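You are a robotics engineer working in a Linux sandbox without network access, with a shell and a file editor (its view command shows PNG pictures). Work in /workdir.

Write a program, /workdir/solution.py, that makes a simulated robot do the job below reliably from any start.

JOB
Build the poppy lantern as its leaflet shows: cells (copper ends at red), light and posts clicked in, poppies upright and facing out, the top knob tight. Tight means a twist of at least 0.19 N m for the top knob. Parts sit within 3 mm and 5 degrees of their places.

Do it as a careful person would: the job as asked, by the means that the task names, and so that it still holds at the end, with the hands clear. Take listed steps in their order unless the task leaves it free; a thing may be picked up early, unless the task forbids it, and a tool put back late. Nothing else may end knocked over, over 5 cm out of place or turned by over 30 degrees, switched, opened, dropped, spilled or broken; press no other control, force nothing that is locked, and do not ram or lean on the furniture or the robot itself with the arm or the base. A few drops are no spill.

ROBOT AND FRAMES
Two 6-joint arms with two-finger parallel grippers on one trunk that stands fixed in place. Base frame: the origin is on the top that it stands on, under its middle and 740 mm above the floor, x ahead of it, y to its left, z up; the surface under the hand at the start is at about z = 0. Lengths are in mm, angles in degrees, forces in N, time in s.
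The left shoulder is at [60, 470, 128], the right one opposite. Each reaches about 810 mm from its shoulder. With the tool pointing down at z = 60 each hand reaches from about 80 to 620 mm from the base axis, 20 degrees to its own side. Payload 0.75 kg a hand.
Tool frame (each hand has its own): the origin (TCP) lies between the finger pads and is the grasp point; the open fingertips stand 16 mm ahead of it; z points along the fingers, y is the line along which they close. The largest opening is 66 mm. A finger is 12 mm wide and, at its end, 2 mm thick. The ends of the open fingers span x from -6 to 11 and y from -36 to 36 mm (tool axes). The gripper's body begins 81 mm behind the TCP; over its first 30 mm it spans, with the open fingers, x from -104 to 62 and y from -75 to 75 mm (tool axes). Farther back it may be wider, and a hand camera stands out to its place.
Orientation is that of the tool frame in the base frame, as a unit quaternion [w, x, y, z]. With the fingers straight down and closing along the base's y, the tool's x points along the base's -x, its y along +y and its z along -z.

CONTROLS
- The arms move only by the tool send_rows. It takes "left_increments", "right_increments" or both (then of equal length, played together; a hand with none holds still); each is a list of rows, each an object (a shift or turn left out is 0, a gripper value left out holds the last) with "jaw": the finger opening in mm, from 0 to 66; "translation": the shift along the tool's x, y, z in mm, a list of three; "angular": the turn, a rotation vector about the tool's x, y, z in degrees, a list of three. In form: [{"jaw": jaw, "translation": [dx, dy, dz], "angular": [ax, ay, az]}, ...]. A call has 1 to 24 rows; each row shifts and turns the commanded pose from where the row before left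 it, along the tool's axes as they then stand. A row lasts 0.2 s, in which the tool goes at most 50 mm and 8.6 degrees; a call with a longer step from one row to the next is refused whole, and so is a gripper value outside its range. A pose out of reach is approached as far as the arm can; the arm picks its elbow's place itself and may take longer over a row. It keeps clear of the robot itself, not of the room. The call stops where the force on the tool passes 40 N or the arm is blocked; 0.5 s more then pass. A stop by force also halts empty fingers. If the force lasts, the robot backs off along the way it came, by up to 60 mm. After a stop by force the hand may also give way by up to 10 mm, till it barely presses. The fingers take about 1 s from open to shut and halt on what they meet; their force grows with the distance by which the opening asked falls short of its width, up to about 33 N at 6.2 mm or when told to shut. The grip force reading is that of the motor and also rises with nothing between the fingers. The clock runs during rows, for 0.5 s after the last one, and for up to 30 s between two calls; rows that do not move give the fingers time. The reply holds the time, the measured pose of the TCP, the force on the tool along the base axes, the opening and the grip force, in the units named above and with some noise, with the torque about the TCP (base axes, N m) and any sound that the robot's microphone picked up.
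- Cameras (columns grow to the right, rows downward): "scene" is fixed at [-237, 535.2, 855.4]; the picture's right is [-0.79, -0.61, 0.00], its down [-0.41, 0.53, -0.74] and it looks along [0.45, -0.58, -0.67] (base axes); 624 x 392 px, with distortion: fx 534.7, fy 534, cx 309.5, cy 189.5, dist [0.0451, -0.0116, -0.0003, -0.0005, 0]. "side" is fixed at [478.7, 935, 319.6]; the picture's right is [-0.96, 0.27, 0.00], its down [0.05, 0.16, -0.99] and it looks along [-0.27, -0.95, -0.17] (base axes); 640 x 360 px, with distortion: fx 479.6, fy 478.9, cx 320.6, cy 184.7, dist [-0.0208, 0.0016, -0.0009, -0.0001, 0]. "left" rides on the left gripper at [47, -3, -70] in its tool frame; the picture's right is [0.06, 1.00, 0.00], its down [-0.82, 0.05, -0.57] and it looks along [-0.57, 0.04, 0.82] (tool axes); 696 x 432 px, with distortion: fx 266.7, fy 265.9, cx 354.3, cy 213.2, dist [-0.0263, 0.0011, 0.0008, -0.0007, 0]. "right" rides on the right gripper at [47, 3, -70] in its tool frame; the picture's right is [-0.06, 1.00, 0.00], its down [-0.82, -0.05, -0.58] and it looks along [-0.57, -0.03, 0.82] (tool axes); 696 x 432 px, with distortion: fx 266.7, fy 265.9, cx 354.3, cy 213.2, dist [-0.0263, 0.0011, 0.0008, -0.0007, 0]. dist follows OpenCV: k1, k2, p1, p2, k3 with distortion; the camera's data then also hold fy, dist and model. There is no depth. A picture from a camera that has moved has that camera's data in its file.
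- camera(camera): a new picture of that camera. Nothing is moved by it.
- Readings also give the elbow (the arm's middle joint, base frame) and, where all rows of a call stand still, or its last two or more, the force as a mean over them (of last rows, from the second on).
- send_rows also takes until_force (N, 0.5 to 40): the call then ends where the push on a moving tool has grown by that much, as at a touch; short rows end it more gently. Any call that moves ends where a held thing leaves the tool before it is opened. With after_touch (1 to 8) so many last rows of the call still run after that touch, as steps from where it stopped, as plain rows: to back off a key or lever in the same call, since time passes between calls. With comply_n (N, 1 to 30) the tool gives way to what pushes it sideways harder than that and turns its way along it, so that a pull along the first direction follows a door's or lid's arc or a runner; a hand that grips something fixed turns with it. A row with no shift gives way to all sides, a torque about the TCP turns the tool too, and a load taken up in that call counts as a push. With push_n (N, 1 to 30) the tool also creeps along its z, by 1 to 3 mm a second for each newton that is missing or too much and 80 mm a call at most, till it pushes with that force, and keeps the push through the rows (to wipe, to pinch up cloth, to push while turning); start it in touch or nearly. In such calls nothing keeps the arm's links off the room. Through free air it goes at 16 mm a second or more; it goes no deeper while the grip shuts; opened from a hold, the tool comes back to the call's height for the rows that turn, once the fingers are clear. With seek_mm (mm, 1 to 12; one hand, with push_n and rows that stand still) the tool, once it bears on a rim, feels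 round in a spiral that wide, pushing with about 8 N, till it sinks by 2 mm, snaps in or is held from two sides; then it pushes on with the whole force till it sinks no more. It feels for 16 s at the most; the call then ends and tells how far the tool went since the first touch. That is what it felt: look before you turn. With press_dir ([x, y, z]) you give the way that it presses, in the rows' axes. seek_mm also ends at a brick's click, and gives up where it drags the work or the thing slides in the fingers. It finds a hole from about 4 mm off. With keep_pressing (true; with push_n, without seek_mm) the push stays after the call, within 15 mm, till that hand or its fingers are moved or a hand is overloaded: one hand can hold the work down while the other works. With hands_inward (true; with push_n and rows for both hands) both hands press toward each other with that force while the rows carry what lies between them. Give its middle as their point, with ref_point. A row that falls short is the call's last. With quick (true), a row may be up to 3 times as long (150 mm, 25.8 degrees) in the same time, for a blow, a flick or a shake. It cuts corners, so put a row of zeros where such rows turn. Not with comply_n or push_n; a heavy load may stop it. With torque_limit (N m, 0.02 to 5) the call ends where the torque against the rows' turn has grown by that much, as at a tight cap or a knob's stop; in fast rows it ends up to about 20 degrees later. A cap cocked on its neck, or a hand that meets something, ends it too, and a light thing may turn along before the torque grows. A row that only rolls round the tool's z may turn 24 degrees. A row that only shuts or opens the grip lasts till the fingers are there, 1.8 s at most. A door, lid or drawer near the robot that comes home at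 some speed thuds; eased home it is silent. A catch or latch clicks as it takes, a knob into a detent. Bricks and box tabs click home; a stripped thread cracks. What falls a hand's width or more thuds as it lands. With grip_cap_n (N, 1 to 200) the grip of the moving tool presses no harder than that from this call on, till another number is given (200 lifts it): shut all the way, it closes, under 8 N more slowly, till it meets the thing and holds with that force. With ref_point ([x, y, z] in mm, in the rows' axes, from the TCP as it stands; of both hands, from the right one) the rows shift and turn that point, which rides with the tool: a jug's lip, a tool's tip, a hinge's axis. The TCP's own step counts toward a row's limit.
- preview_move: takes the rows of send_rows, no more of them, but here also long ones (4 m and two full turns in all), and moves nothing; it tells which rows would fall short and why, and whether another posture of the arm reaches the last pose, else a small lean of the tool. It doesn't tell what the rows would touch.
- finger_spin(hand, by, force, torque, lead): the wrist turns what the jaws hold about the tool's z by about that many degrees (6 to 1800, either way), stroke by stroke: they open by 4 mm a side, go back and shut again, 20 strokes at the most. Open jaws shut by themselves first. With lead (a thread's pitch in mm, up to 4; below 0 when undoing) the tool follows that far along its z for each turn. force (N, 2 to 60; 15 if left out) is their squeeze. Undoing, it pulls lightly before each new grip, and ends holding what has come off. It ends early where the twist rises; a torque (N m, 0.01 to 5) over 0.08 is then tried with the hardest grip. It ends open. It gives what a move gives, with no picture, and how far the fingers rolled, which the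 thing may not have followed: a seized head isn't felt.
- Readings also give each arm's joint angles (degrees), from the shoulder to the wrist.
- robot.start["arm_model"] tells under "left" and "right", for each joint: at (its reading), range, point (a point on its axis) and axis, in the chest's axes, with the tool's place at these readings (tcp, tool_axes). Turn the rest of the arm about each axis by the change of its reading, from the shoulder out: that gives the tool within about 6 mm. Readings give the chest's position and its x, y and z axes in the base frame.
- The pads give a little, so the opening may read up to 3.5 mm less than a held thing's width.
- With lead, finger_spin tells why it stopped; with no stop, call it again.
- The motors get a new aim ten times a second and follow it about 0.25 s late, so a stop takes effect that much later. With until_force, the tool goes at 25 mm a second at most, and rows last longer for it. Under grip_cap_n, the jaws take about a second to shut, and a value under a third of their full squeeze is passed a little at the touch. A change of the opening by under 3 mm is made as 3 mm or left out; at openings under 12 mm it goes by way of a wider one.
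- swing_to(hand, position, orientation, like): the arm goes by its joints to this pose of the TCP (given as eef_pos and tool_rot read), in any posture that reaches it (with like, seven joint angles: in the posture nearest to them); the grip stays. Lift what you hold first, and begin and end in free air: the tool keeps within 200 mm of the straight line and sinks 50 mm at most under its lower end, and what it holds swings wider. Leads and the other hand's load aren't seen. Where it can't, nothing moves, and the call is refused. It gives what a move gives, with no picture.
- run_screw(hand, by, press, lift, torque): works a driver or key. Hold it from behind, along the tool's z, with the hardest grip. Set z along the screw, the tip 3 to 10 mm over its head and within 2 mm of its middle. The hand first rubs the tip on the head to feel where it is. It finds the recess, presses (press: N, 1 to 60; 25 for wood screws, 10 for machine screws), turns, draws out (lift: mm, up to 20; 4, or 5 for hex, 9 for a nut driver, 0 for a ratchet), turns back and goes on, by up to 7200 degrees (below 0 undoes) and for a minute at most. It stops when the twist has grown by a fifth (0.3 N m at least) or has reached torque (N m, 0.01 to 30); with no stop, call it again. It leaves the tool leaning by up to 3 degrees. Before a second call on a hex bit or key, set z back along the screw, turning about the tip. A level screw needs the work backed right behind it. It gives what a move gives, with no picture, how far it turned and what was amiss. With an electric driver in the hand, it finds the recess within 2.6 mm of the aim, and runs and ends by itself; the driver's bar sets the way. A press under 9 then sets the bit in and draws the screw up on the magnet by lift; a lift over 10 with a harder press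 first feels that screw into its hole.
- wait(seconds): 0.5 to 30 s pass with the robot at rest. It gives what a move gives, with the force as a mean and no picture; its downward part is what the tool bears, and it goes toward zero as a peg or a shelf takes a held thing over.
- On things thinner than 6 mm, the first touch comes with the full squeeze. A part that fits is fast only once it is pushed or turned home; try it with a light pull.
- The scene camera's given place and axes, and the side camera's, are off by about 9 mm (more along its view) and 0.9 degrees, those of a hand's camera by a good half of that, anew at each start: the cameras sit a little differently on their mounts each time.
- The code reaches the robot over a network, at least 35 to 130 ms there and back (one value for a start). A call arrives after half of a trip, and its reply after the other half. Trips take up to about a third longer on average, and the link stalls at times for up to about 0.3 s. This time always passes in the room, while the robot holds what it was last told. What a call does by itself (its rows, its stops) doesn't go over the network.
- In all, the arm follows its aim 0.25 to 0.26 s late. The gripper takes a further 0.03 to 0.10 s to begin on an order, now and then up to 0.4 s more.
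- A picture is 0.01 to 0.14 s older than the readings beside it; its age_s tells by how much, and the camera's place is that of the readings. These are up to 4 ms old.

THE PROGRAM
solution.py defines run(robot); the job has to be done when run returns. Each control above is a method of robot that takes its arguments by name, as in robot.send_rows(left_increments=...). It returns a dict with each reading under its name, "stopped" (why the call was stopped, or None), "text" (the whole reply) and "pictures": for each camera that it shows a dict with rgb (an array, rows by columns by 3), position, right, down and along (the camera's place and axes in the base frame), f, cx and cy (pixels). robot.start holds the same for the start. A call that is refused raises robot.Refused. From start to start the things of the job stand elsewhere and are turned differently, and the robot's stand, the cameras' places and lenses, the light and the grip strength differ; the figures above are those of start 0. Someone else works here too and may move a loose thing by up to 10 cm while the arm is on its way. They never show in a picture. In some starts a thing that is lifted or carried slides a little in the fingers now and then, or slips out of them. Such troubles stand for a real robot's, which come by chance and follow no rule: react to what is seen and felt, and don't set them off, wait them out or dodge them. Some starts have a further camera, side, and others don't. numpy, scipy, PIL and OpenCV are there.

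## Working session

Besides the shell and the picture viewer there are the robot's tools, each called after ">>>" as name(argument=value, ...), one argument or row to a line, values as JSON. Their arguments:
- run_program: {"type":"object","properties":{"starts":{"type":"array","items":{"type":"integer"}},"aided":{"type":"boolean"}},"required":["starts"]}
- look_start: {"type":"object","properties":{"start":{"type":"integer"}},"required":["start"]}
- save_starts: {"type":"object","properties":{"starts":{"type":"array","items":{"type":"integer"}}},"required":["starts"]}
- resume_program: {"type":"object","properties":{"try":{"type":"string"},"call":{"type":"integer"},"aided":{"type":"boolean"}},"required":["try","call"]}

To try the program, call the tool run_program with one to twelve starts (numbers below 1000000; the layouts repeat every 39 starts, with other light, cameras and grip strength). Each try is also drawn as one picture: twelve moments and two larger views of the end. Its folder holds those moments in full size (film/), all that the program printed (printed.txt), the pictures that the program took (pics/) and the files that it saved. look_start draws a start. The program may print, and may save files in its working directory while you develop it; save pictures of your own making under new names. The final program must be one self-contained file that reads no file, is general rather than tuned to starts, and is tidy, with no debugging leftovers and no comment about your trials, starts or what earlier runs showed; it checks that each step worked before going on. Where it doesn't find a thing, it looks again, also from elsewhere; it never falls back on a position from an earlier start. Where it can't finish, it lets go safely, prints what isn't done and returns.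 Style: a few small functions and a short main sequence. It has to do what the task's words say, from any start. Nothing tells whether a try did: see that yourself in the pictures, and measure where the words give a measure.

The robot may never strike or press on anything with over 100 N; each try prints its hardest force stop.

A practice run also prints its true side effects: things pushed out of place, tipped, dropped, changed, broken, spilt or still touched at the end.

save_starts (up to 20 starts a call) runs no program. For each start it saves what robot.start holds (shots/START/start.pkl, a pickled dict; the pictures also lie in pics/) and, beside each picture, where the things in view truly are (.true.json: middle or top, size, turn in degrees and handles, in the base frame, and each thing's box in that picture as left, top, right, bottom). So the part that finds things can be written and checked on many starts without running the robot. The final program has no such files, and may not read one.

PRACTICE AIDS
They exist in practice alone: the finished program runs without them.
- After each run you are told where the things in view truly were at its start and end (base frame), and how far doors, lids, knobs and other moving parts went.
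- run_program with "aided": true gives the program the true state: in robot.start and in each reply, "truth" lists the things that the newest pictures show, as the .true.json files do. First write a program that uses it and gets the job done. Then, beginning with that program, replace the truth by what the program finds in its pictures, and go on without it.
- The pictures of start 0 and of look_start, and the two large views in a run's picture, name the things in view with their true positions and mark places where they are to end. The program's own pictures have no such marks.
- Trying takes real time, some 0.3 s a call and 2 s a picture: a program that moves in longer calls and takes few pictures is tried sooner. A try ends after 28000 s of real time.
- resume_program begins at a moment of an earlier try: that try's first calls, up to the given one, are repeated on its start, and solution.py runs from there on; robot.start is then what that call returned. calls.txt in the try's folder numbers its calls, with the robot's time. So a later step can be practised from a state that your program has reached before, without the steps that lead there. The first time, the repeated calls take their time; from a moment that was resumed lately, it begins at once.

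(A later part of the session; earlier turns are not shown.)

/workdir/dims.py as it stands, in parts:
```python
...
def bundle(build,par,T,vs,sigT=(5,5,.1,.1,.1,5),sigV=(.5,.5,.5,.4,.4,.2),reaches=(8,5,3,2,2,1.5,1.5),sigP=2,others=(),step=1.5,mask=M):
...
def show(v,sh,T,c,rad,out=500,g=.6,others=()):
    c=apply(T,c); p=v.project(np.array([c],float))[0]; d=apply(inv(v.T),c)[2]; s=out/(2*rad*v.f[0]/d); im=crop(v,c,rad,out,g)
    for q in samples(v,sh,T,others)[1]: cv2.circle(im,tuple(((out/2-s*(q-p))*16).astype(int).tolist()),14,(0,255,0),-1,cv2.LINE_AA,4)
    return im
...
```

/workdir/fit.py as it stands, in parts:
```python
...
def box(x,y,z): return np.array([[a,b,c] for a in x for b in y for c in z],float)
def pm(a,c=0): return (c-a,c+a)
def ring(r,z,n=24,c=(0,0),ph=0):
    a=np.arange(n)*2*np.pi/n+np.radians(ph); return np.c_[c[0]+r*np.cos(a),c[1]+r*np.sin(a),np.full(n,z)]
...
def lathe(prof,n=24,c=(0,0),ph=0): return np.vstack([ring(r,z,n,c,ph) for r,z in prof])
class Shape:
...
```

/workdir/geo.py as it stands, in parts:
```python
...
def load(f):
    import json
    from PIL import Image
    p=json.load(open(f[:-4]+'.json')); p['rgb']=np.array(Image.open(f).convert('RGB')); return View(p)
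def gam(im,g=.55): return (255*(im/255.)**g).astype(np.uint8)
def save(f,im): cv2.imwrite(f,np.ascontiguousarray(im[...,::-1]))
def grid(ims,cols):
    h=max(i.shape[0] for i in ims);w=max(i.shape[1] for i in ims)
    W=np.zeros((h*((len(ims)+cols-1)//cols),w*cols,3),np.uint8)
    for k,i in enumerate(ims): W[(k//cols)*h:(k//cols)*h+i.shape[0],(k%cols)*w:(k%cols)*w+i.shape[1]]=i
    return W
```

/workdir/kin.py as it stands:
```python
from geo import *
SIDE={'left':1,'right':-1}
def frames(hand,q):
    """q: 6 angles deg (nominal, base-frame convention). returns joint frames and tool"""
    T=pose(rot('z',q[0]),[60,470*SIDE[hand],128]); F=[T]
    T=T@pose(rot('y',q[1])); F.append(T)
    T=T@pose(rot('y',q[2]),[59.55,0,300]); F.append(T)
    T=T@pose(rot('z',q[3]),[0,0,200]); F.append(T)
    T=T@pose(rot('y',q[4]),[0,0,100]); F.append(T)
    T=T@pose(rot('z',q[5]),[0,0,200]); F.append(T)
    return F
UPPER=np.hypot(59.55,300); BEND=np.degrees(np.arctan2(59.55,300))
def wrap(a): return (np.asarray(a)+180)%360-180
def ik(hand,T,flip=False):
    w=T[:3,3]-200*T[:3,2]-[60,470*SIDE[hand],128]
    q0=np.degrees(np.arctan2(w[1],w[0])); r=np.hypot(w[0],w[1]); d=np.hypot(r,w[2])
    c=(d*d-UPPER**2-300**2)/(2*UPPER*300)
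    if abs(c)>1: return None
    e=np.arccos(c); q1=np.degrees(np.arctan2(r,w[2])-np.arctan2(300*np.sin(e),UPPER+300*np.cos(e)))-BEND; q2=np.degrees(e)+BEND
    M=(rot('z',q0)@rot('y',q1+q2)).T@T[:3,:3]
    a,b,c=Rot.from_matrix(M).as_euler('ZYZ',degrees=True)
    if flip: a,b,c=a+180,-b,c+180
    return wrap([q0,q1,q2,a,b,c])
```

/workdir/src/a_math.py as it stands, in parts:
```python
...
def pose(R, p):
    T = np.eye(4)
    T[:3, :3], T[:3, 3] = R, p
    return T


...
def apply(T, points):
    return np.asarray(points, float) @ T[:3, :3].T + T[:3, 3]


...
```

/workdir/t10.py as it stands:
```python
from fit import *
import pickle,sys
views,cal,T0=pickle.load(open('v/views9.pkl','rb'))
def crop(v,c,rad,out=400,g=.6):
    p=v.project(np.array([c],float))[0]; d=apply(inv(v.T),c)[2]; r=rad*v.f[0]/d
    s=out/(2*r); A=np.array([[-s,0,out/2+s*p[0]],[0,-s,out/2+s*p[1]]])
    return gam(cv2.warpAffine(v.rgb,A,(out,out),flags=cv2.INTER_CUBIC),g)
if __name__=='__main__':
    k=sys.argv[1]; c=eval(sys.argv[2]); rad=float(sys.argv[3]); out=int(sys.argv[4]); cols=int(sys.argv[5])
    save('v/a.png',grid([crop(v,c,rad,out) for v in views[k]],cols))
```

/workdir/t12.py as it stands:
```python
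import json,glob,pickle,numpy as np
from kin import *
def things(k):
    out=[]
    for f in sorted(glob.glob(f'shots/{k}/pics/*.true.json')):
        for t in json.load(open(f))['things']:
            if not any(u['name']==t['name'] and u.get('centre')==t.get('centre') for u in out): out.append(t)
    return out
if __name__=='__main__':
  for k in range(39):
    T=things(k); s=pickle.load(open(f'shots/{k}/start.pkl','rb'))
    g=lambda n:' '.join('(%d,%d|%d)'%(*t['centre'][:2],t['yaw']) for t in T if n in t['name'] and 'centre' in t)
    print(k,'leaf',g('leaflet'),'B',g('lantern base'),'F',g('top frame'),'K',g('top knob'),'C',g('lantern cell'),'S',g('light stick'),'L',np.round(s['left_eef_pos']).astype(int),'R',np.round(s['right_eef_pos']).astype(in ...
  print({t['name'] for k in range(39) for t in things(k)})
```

View /workdir/start0/pics/000_scene.png

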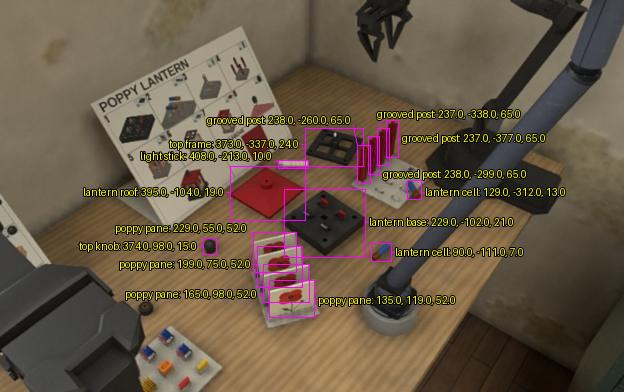

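```bash
cd /workdir && cat > sv.py <<'E'
import pickle,sys
from geo import *
k=sys.argv[1]; tag=sys.argv[2]; sc=float(sys.argv[3]); cols=int(sys.argv[4])
st,log=pickle.load(open(f'runs/015_start{k}/log.pkl','rb'))
ims=[cv2.resize(gam(np.asarray(l[2]['rgb']),.8)[::-1,::-1],None,fx=sc,fy=sc,interpolation=cv2.INTER_AREA) for l in log if l[0]==tag]
save('v/a.png',grid(ims,cols))
print(st.keys()); print(log[0][2].keys()); print(log[0][4][:3])
E
python sv.py 1 survey .75 3
```

```text
dict_keys(['stopped', 'text', 'time_s', 'left_eef_pos', 'left_tool_rot', 'left_wrist_force', 'left_torque', 'left_width', 'left_gripper_force', 'left_joint angles', 'left_elbow', 'right_eef_pos', 'right_tool_rot', 'right_wrist_force', 'right_torque', 'right_width', 'right_gripper_force', 'right_joint angles', 'right_elbow', 'chest position', 'chest axes', 'truth', 'pictures', 'arm_model'])
dict_keys(['position', 'right', 'down', 'along', 'f', 'cx', 'cy', 'fy', 'dist', 'model', 'age_s', 'rgb'])
[{'name': 'lantern base', 'centre': [248.0, -205.0, 21.0], 'size': [124.0, 124.0, 41.0], 'yaw': -88.0, 'tilt': 0, 'foot_top_z': [0.0, 41.0]}, {'name': 'poppy pane', 'centre': [157.0, -9.0, 52.0], 'size': [82.0, 3.0, 92.0], 'yaw': -87.0, 'tilt': 3, 'foot_top_z': [6.0, 99.0]}, {'name': 'poppy pane', 'centre': [193.0, -7.0, 52.0], 'size': [82.0, 3.0, 92.0], 'yaw': -87.0, 'tilt': 3, 'foot_top_z': [6.0, 99.0]}]
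```

View /workdir/v/a.png

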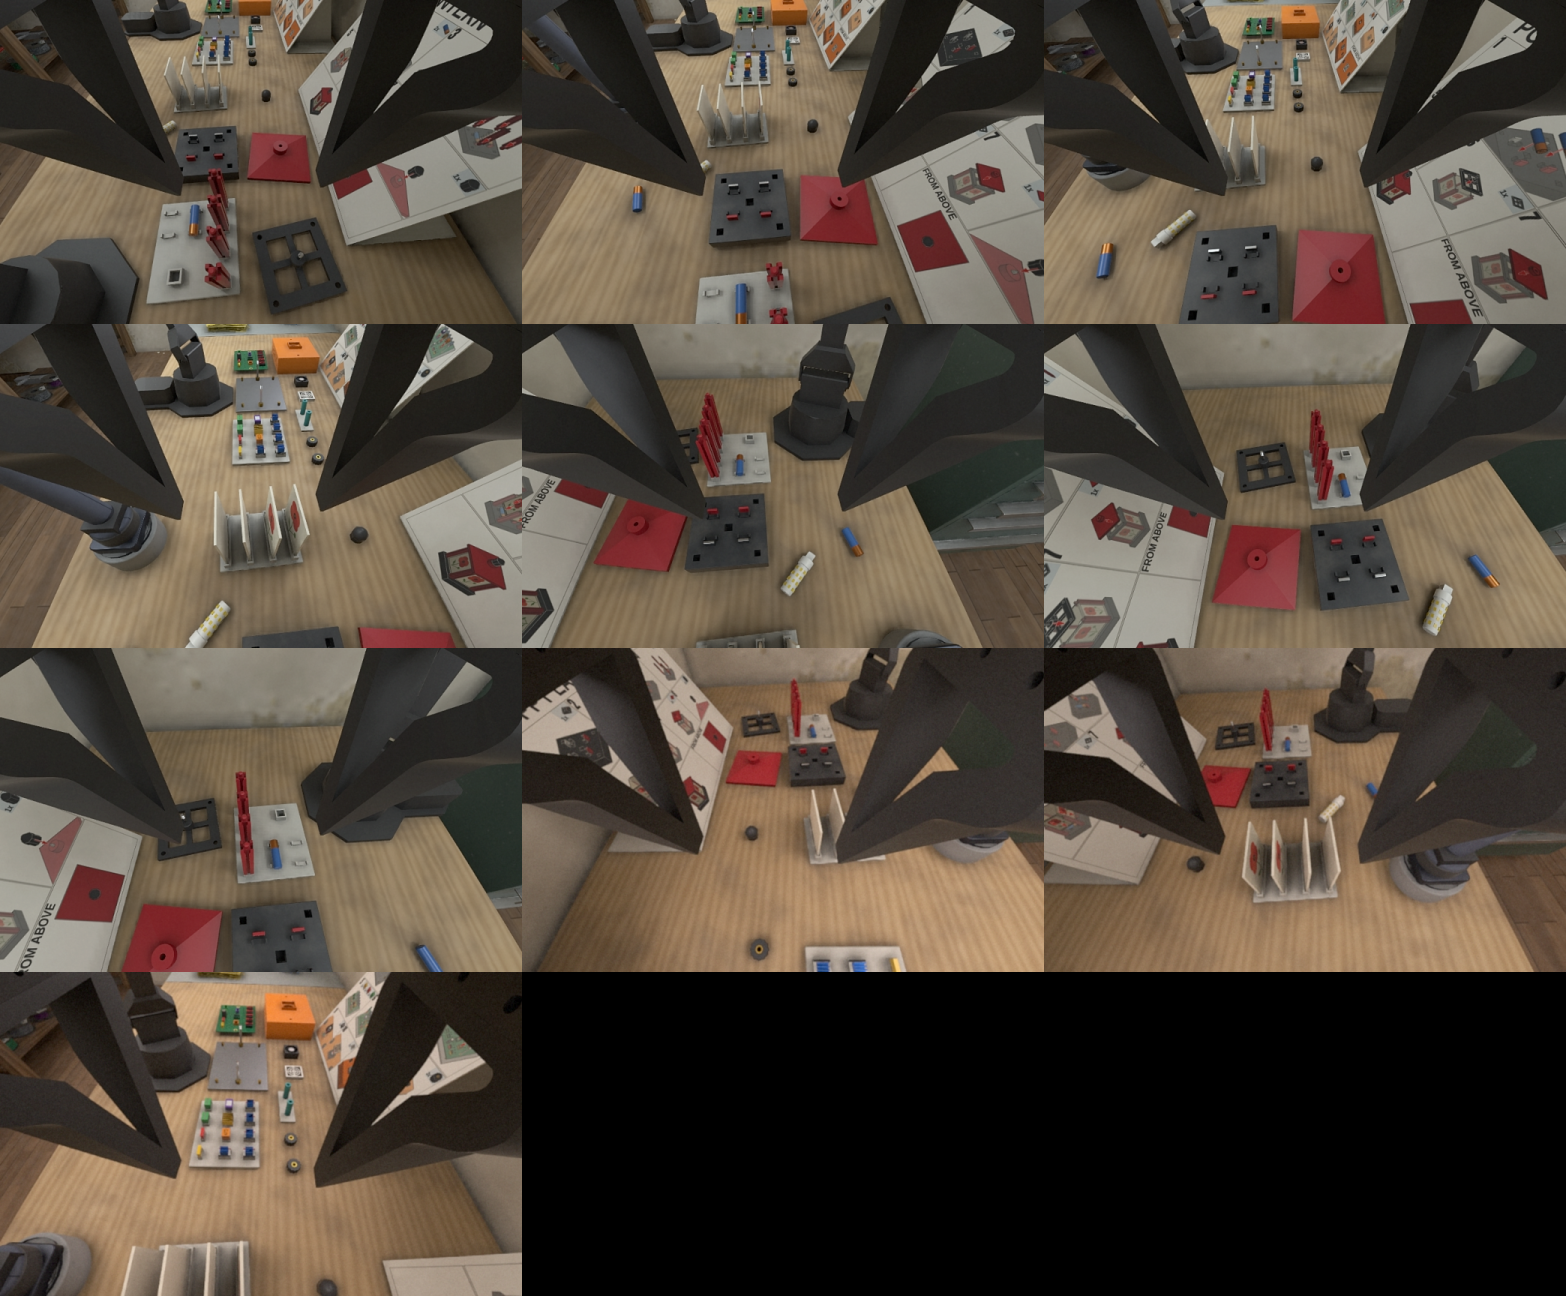

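```bash
cd /workdir && python -c "
import pickle
from geo import *
views,cal,T0=pickle.load(open('v/views9.pkl','rb'))
print({k:len(v) for k,v in views.items()})
from t12 import things
for t in things(0):
    if t.get('centre',[0,999])[1]<200: print(t)
"
```

```text
{'r_base': 10, 'r_stand': 8, 'r_post': 6, 'r_frame': 6, 'r_stick': 6, 'r_roof': 4, 'r_clips': 8, 'r_fingers': 6, 'l_base': 10, 'l_rack': 10, 'l_knob': 6, 'l_hand': 14}
{'name': 'lantern base', 'centre': [229.0, -102.0, 21.0], 'size': [124.0, 124.0, 41.0], 'yaw': -97.0, 'tilt': 0, 'foot_top_z': [0.0, 41.0]}
{'name': 'poppy pane', 'centre': [135.0, 119.0, 52.0], 'size': [82.0, 3.0, 92.0], 'yaw': -124.0, 'tilt': 3, 'foot_top_z': [6.0, 99.0]}
{'name': 'poppy pane', 'centre': [165.0, 98.0, 52.0], 'size': [82.0, 3.0, 92.0], 'yaw': -124.0, 'tilt': 3, 'foot_top_z': [6.0, 99.0]}
{'name': 'poppy pane', 'centre': [199.0, 75.0, 52.0], 'size': [82.0, 3.0, 92.0], 'yaw': -124.0, 'tilt': 3, 'foot_top_z': [6.0, 99.0]}
{'name': 'poppy pane', 'centre': [229.0, 55.0, 52.0], 'size': [82.0, 3.0, 92.0], 'yaw': -124.0, 'tilt': 3, 'foot_top_z': [6.0, 99.0]}
{'name': 'top frame', 'centre': [373.0, -337.0, 24.0], 'size': [112.0, 112.0, 48.0], 'yaw': -166.0, 'tilt': 0, 'foot_top_z': [0.0, 48.0]}
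{'name': 'lantern roof', 'centre': [395.0, -104.0, 19.0], 'size': [122.0, 122.0, 37.0], 'yaw': -91.0, 'tilt': 0, 'foot_top_z': [0.0, 37.0]}
{'name': 'lantern cell', 'centre': [90.0, -111.0, 7.0], 'size': [50.0, 14.0, 14.0], 'yaw': 85.0, 'tilt': 0, 'foot_top_z': [0.0, 14.0]}
{'name': 'lantern cell', 'centre': [129.0, -312.0, 13.0], 'size': [50.0, 14.0, 14.0], 'yaw': 145.0, 'tilt': 9, 'foot_top_z': [5.0, 21.0]}
{'name': 'light stick', 'centre': [408.0, -213.0, 10.0], 'size': [21.0, 21.0, 72.0], 'yaw': -140.0, 'tilt': 92, 'foot_top_z': [-2.0, 22.0]}
{'name': 'grooved post', 'centre': [238.0, -260.0, 65.0], 'size': [16.0, 16.0, 115.0], 'yaw': -90.0, 'tilt': 0, 'foot_top_z': [7.0, 122.0]}
{'name': 'grooved post', 'centre': [238.0, -299.0, 65.0], 'size': [16.0, 16.0, 115.0], 'yaw': -90.0, 'tilt': 0, 'foot_top_z': [7.0, 122.0]}
{'name': 'grooved post', 'centre': [237.0, -338.0, 65.0], 'size': [16.0, 16.0, 115.0], 'yaw': -90.0, 'tilt': 0, 'foot_top_z': [7.0, 122.0]}
{'name': 'grooved post', 'centre': [237.0, -377.0, 65.0], 'size': [16.0, 16.0, 115.0], 'yaw': -90.0, 'tilt': 0, 'foot_top_z': [7.0, 122.0]}
{'name': 'top knob', 'centre': [374.0, 98.0, 15.0], 'size': [26.0, 26.0, 30.0], 'yaw': 141.0, 'tilt': 0, 'foot_top_z': [0.0, 30.0], 'box': [-5, 7, 34, 37]}
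```

```bash
cd /workdir && cat > t15.py <<'E'
from t10 import *
A=[crop(v,[238,-260,65],70,500) for v in views['r_post']]
save('v/a.png',grid(A,3))
E
python t15.py
```

```text
(no output)
```

View /workdir/v/a.png

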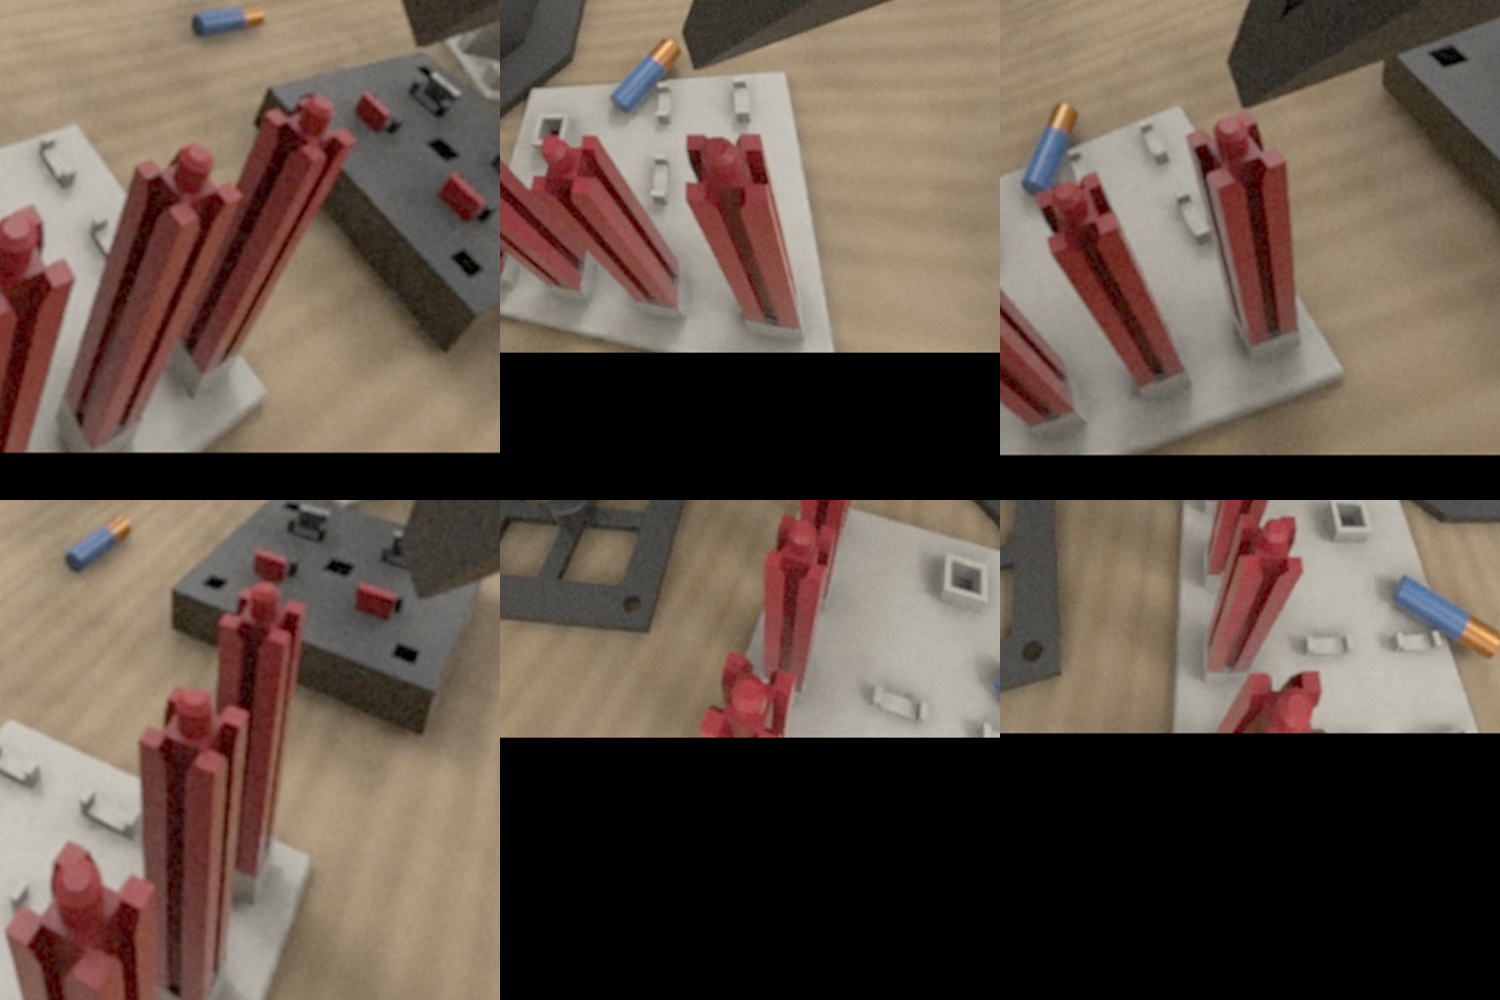

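```bash
cd /workdir && cat > t16.py <<'E'
from dims import *
def post(h,g,z0,z1,g2,pr,pz,top,pr2):
    S=[]
    for i,j in Q:
        S.append(np.vstack([box((i*g,i*h),(j*g,j*h),(z0,z1-5)),box((i*g2,i*h),(j*g2,j*h),(z1,))]))
    S.append(box(pm(4),pm(4),(z0,z1-1)))
    S.append(lathe([(pr,z1-3),(pr,pz),(pr2,top)],16))
    return S,[]
A=[]
vs=views['r_post']+views['r_stand']
for y in (-260,-299):
    sh,Ts=bundle(post,dict(h=8,g=2.6,z0=17,z1=111,g2=4,pr=3.5,pz=119,top=122,pr2=2.5),pose(rot('z',-90),[238,y,0]),vs,sigP=2,reaches=(6,4,3,2,2,1.5,1.5))
    A+=[show(vs[k],sh,Ts[k],[0,0,80],50) for k in (0,2,3)]
save('v/a.png',grid(A,3))
E
python t16.py
```

```text
score 0.61 h=8.03(0.03) g=2.21(0.03) z0=18.17(0.51) z1=113.35(0.35) g2=3.97(0.04) pr=3.56(0.04) pz=119.87(0.35) top=121.30(0.35) pr2=1.97(0.05) pose [-0.24 -0.22  0.01  0.05  0.01 -0.89] views [0.53 0.52 0.21 0.25 0.17 0.08]
score 0.63 h=8.07(0.02) g=2.20(0.03) z0=17.95(0.48) z1=113.24(0.34) g2=4.02(0.04) pr=3.55(0.04) pz=119.70(0.34) top=121.39(0.34) pr2=2.03(0.06) pose [ 0.03 -0.79  0.01  0.06 -0.03 -0.83] views [0.46 0.64 0.26 0.28 0.2  0.06]
```

View /workdir/v/a.png

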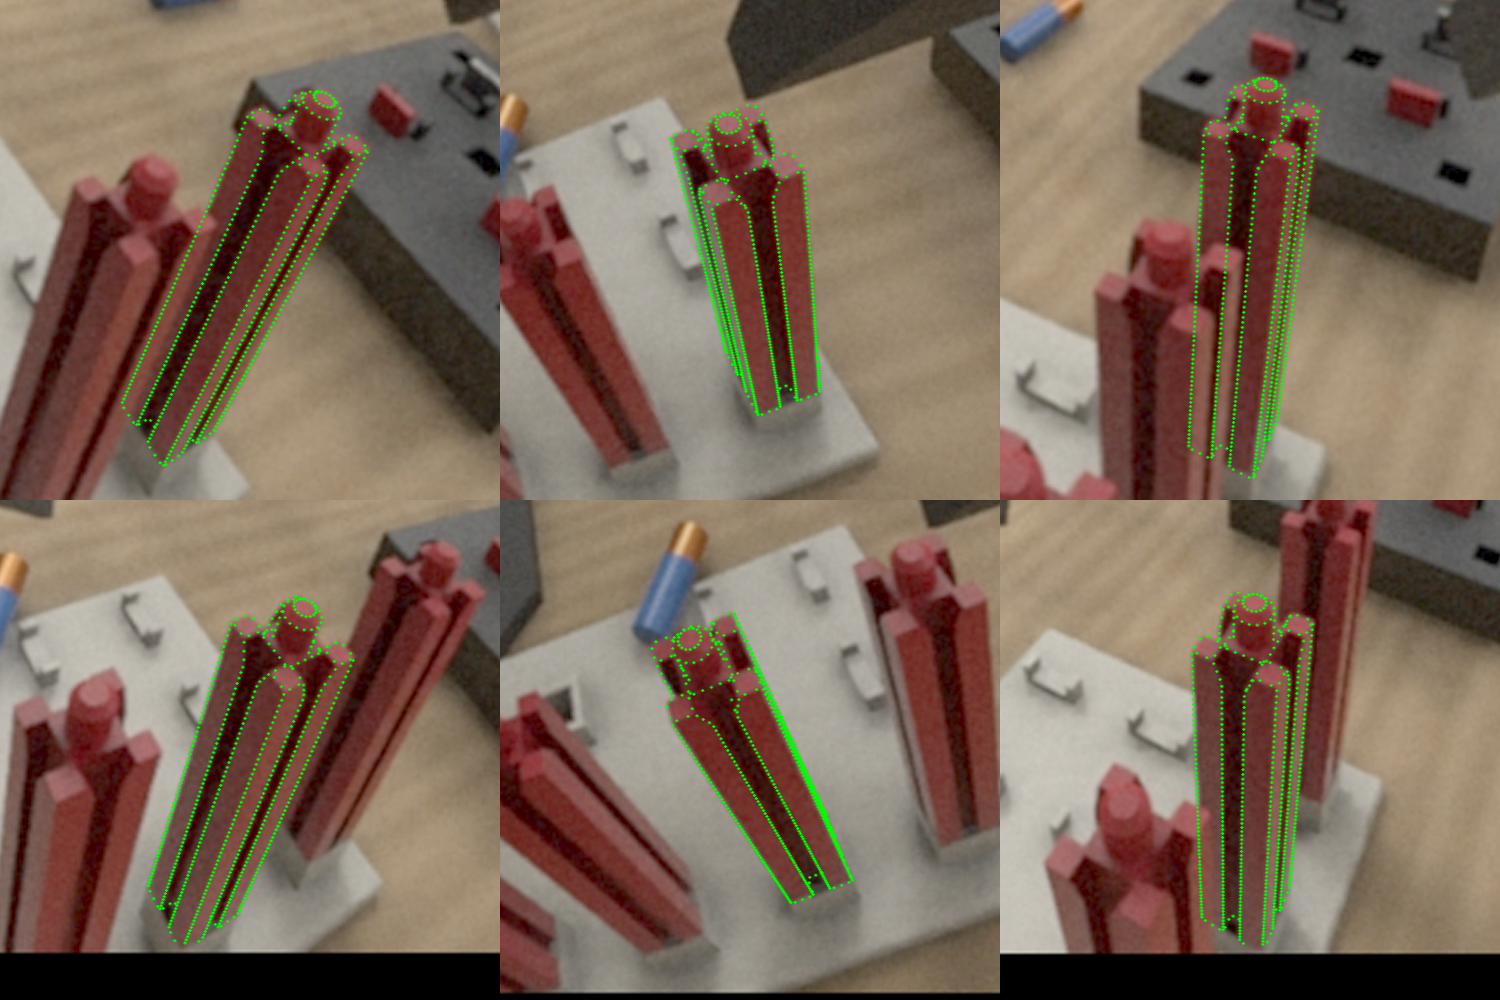

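```bash
cd /workdir && cat > t15.py <<'E'
from t10 import *
A=[crop(v,[408,-213,10],45,400) for v in views['r_stick'][:4]]+[crop(v,[374,98,15],25,400) for v in views['l_knob'][:4]]+[crop(v,[182,87,45],90,400) for v in views['l_rack'][:8]]
save('v/a.png',grid(A,4))
E
python t15.py
```

```text
(no output)
```

View /workdir/v/a.png

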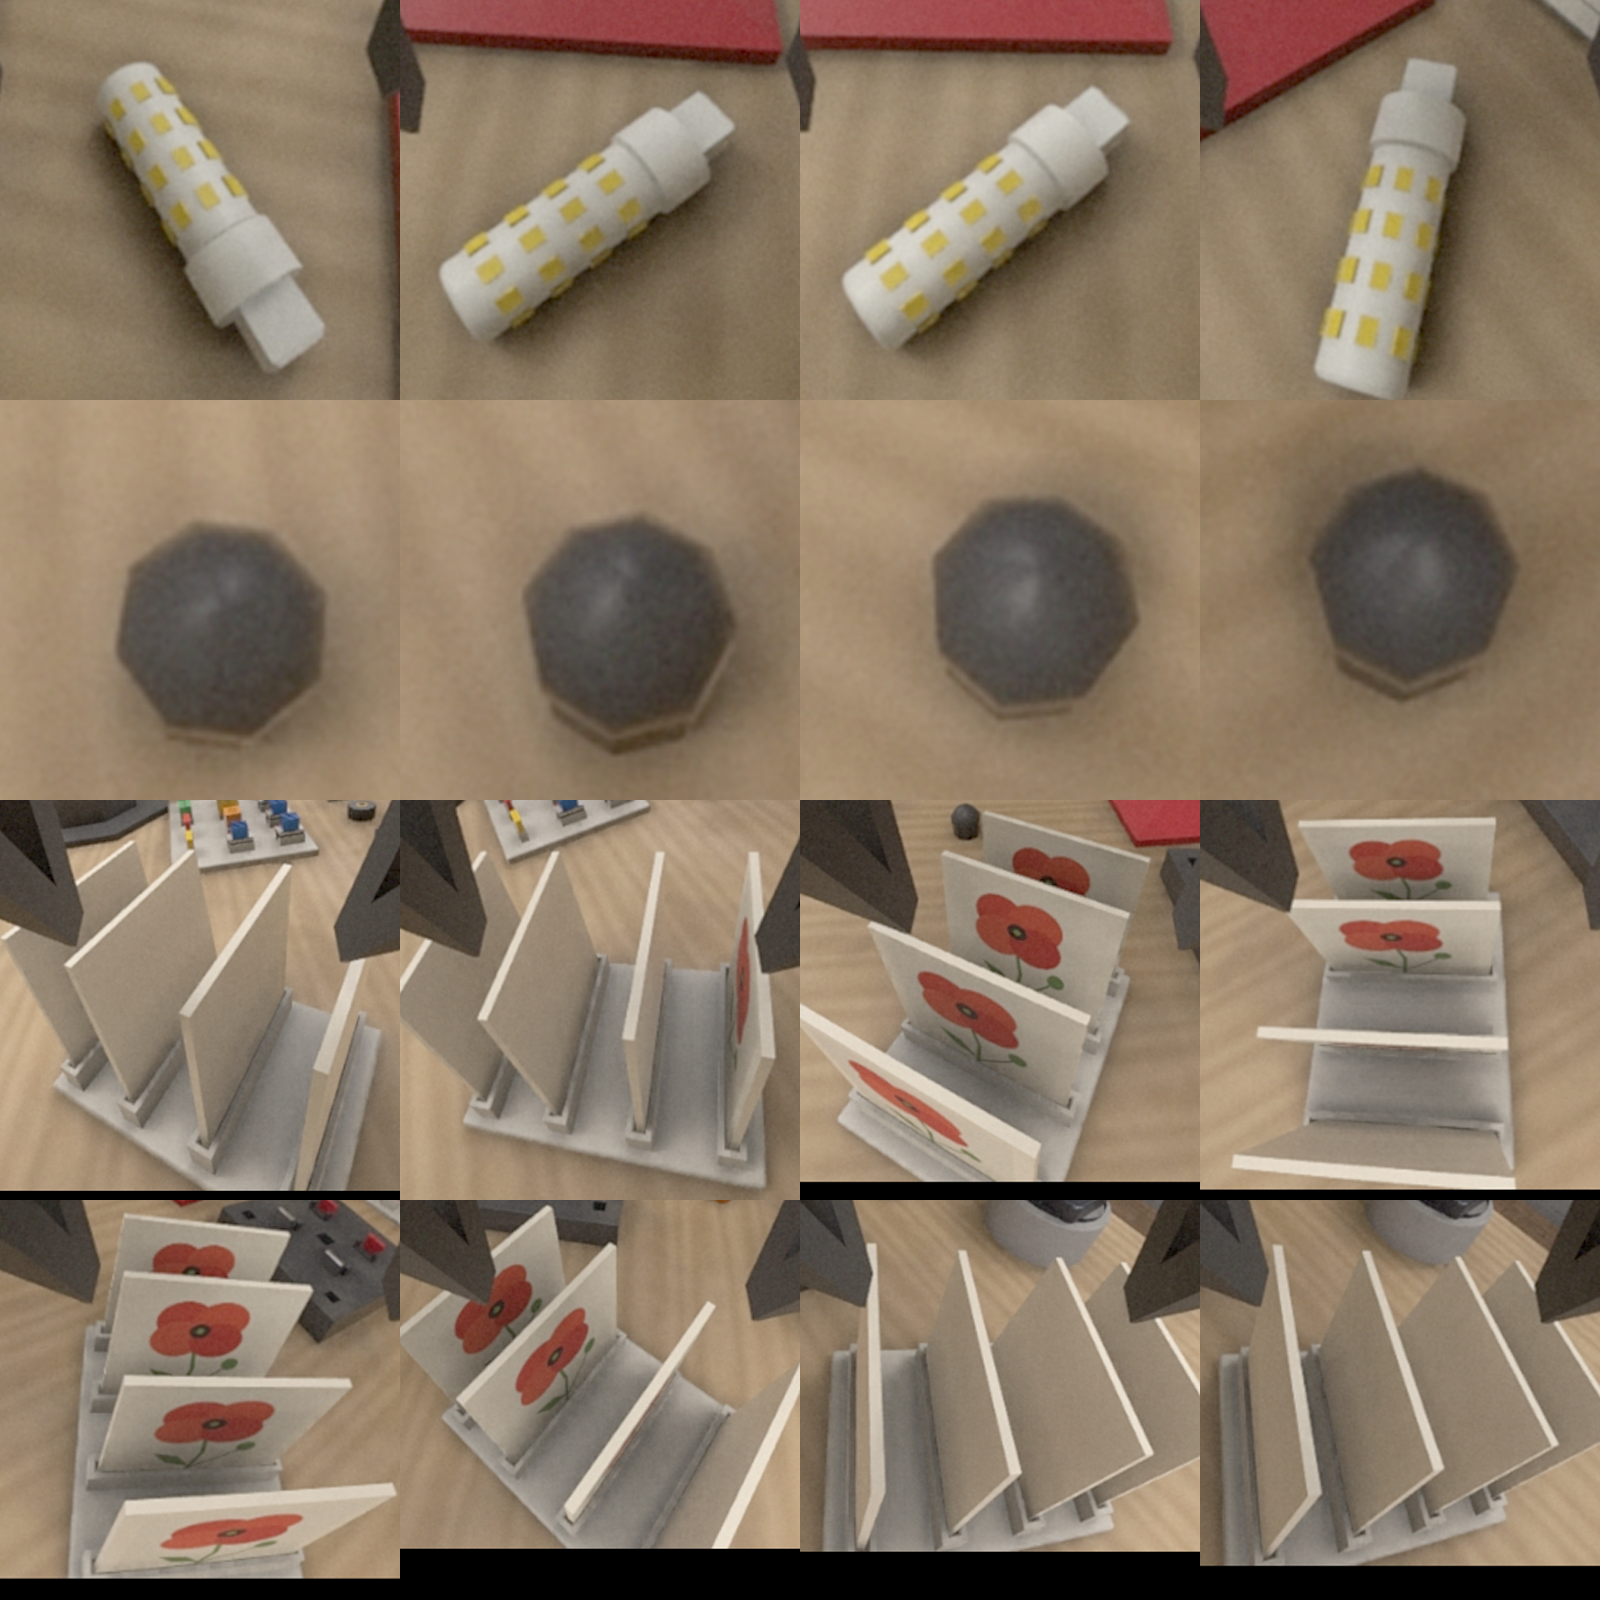

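```bash
cd /workdir && cat > t16.py <<'E'
from dims import *
def stick(r,top,cr,c1,f,f0,ch,z0,dz,cl,cw,cR):
    S=[lathe([(r,c1-1),(r,top-ch),(r-ch,top)]),lathe([(cr,0),(cr,c1)]),box(pm(f),pm(f),(f0,1))]
    L=[]
    for k in range(4):
        for a in range(8):
            T=pose(rot('z',45*a))
            L.append((apply(T,[[cR,-cw,z0+dz*k-cl],[cR,cw,z0+dz*k-cl],[cR,cw,z0+dz*k+cl],[cR,-cw,z0+dz*k+cl]]),T[:3,0]))
    return S,L
A=[]
vs=views['r_stick']
best=None
T=pose(rot('z',-140)@rot('y',90),[408,-213,9.5])
for s in (1,-1):
  Tt=T@pose(rot('y',90-90*s))@pose(p=[0,0,-25])
  A+=[show(vs[1],Shape(*stick(8,61,10.5,12,6,-11,1.5,20,10.5,2.5,1.8,8.7)),Tt,[0,0,25],45,400)]
def knob(r,z1,z2,r3,z3,r4,top,r0,z0):
    return [lathe([(r,z1),(r,z2),(r3,z3),(r4,top)],8),lathe([(r0,0),(r0,z0)],8)],[]
vs=views['l_knob']
sh,Ts=bundle(knob,dict(r=13,z1=8,z2=18,r3=9,z3=26,r4=3,top=30,r0=10,z0=9),pose(rot('z',141),[374,98,0]),vs,sigP=2,sigT=(5,5,.1,.1,.1,20))
A+=[show(vs[k],sh,Ts[k],[0,0,15],25,400) for k in range(6)]
save('v/a.png',grid(A,4))
E
python t16.py
```

```text
score 0.55 r=13.40(0.09) z1=12.69(0.82) z2=17.03(0.71) r3=9.57(0.88) z3=25.73(1.78) r4=3.00(2.00) top=30.00(2.00) r0=9.72(0.46) z0=9.00(2.00) pose [-3.82  1.55  0.01  0.   -0.   -0.33] views [0.31 0.15 0.19 0.06 0.1  0.01]
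```

View /workdir/v/a.png

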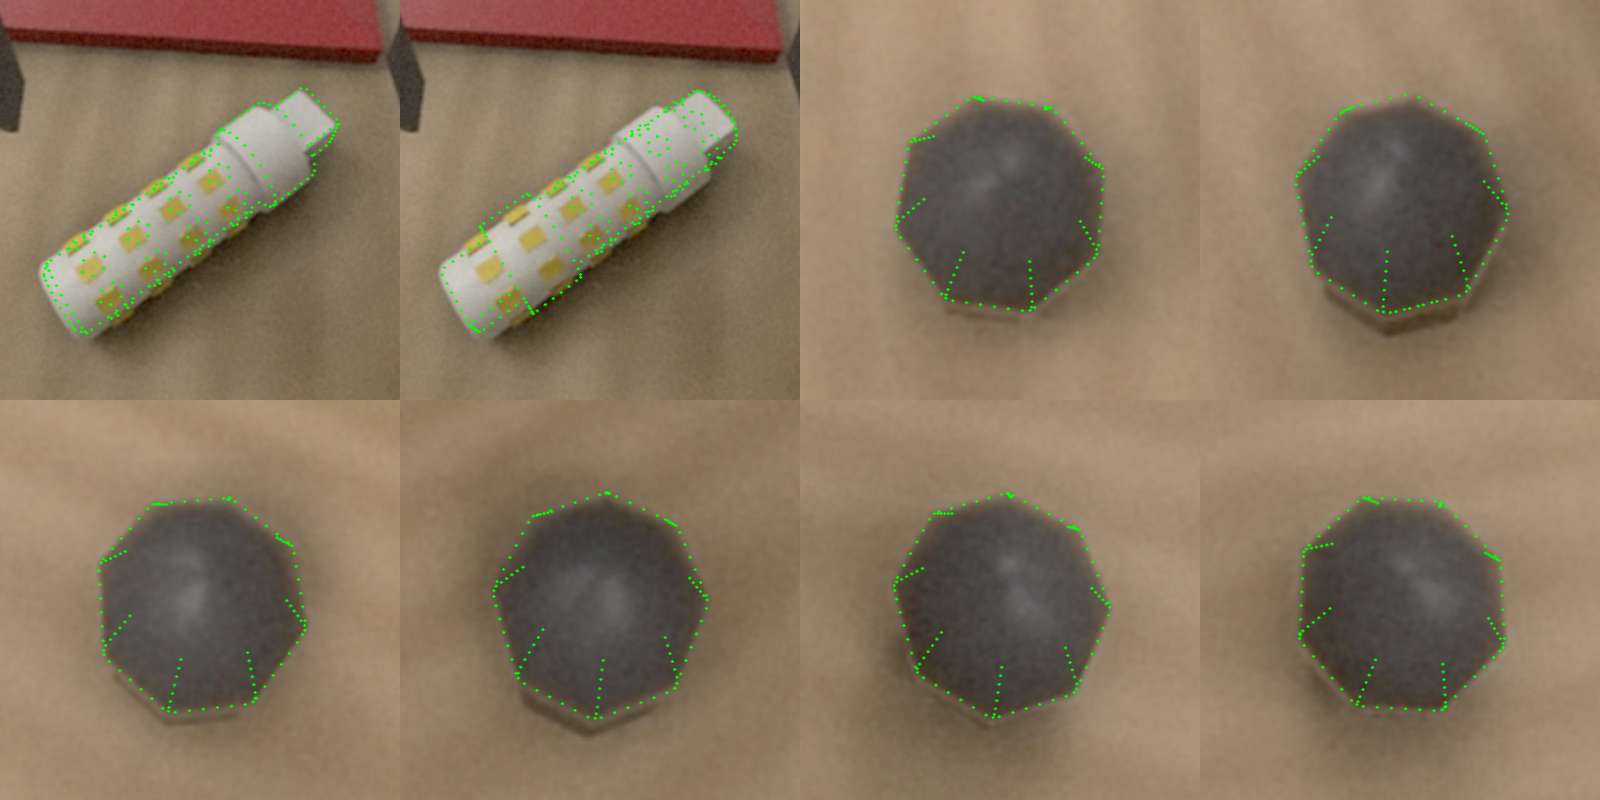

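```bash
cd /workdir && cat > t16.py <<'E'
from dims import *
def stick(r,top,cr,c1,f,f0,ch,z0,dz,cl,cw,cR):
    S=[lathe([(r,c1-1),(r,top-ch),(r-ch,top)]),lathe([(cr,0),(cr,c1)]),box(pm(f),pm(f),(f0,1))]
    L=[]
    for k in range(4):
        for a in range(8):
            T=pose(rot('z',45*a))
            L.append((apply(T,[[cR,-cw,z0+dz*k-cl],[cR,cw,z0+dz*k-cl],[cR,cw,z0+dz*k+cl],[cR,-cw,z0+dz*k+cl]]),T[:3,0]))
    return S,L
A=[]
vs=views['r_stick']
T=pose(rot('z',-140)@rot('y',92),[408,-213,9.7])@pose(p=[0,0,-25])
for roll in (-10,10):
  sh,Ts=bundle(stick,dict(r=8.3,top=60,cr=10.5,c1=10,f=6,f0=-12,ch=1.5,z0=19,dz=10.5,cl=2.5,cw=1.8,cR=9),T@pose(rot('z',roll)),vs,sigT=(.5,3,3,3,.5,15),reaches=(6,4,3,2,2,1.5,1.5))
  A+=[show(vs[k],sh,Ts[k],[0,0,25],45,400) for k in (0,1)]
def cell(r,h,m,nr,nl):
    R=pose(rot('y',90)); return [apply(R,lathe([(r,-h),(r,h)])),apply(R,lathe([(nr,h-1),(nr,h+nl)],12))],[(apply(R,ring(r+.01,m,24))[[k,(k+1)%24]],apply(R,ring(1,0,48))[2*k+1]) for k in range(24)]
vs=views['r_stand']+views['r_post']
sh,Ts=bundle(cell,dict(r=7,h=24,m=8,nr=2.5,nl=1.5),pose(rot('z',145)@rot('y',9),[129,-312,13]),vs,sigT=(3,3,2,.1,10,5))
A+=[show(vs[k],sh,Ts[k],[0,0,0],35,400) for k in (0,2,4,6)]
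def stand(x0,x1,h,t,sh,sz):
    return [box((x0,x1),pm(h),(0,t))]+[box(pm(sh),pm(sh,y),(t-1,sz)) for y in (-58.5,-19.5,19.5,58.5)],[]
sh,Ts=bundle(stand,dict(x0=-105,x1=15,h=72,t=6,sh=8.5,sz=18),pose(rot('z',-.6),[237.5,-318.5,0]),vs,sigP=4,sigT=(.5,.5,.1,.1,.1,1))
A+=[show(vs[k],sh,Ts[k],[-45,0,0],110,400) for k in (0,2,4,6)]
def rack(hx,hy,t,sx,sy,sz,d):
    return [box(pm(hx),pm(hy),(0,t))]+[box(pm(sx),pm(sy,y*d),(t-1,sz)) for y in (-1.5,-.5,.5,1.5)],[]
vs=views['l_rack']
sh,Ts=bundle(rack,dict(hx=50,hy=70,t=6,sx=44,sy=4,sz=15,d=38),pose(rot('z',-124),[182,87,0]),vs,sigP=4,reaches=(12,8,5,3,2,2,1.5))
A+=[show(vs[k],sh,Ts[k],[0,0,0],100,400) for k in (0,1,3,6)]
save('v/a.png',grid(A,4))
E
python t16.py
```

```text
score 0.54 r=8.98(0.04) top=59.65(0.23) cr=10.54(0.07) c1=8.83(0.15) f=5.98(0.05) f0=-11.69(0.11) ch=1.21(0.12) z0=14.58(0.11) dz=11.77(0.05) cl=3.09(0.04) cw=2.06(0.03) cR=9.12(0.04) pose [ 0.27  0.35  2.1   0.23 -0.41  9.71] views [0.27 0.08 0.3  0.16 0.16 0.09]
score 0.54 r=8.98(0.04) top=59.62(0.23) cr=10.54(0.07) c1=9.02(0.15) f=5.98(0.05) f0=-11.68(0.11) ch=1.21(0.12) z0=14.57(0.11) dz=11.76(0.05) cl=3.09(0.04) cw=2.05(0.03) cR=9.10(0.04) pose [  0.31   0.24   2.11   0.14  -0.43 -10.26] views [0.28 0.08 0.31 0.15 0.16 0.08]
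score 0.71 r=7.09(0.04) h=24.29(0.14) m=8.42(0.13) nr=2.50(2.00) nl=1.50(2.00) pose [ 0.8  -0.35 -1.47 -0.   -7.85 -0.52] views [0.72 0.38 0.3  0.   0.09 0.03]
score 0.52 x0=-109.94(0.18) x1=19.48(0.06) h=74.68(0.08) t=4.02(0.24) sh=8.31(0.03) sz=19.35(0.22) pose [-0.32  0.11  0.03  0.1  -0.1  -0.27] views [0.76 0.73 0.35 0.33 0.35 0.14]
score 0.42 hx=50.30(0.07) hy=69.07(0.09) t=2.95(0.16) sx=45.57(0.10) sy=1.25(0.02) sz=13.17(0.20) d=37.29(0.05) pose [-0.69  2.4   0.01 -0.06  0.06 -0.51] views [0.57 1.64 1.04 0.6  0.65 0.19]
```

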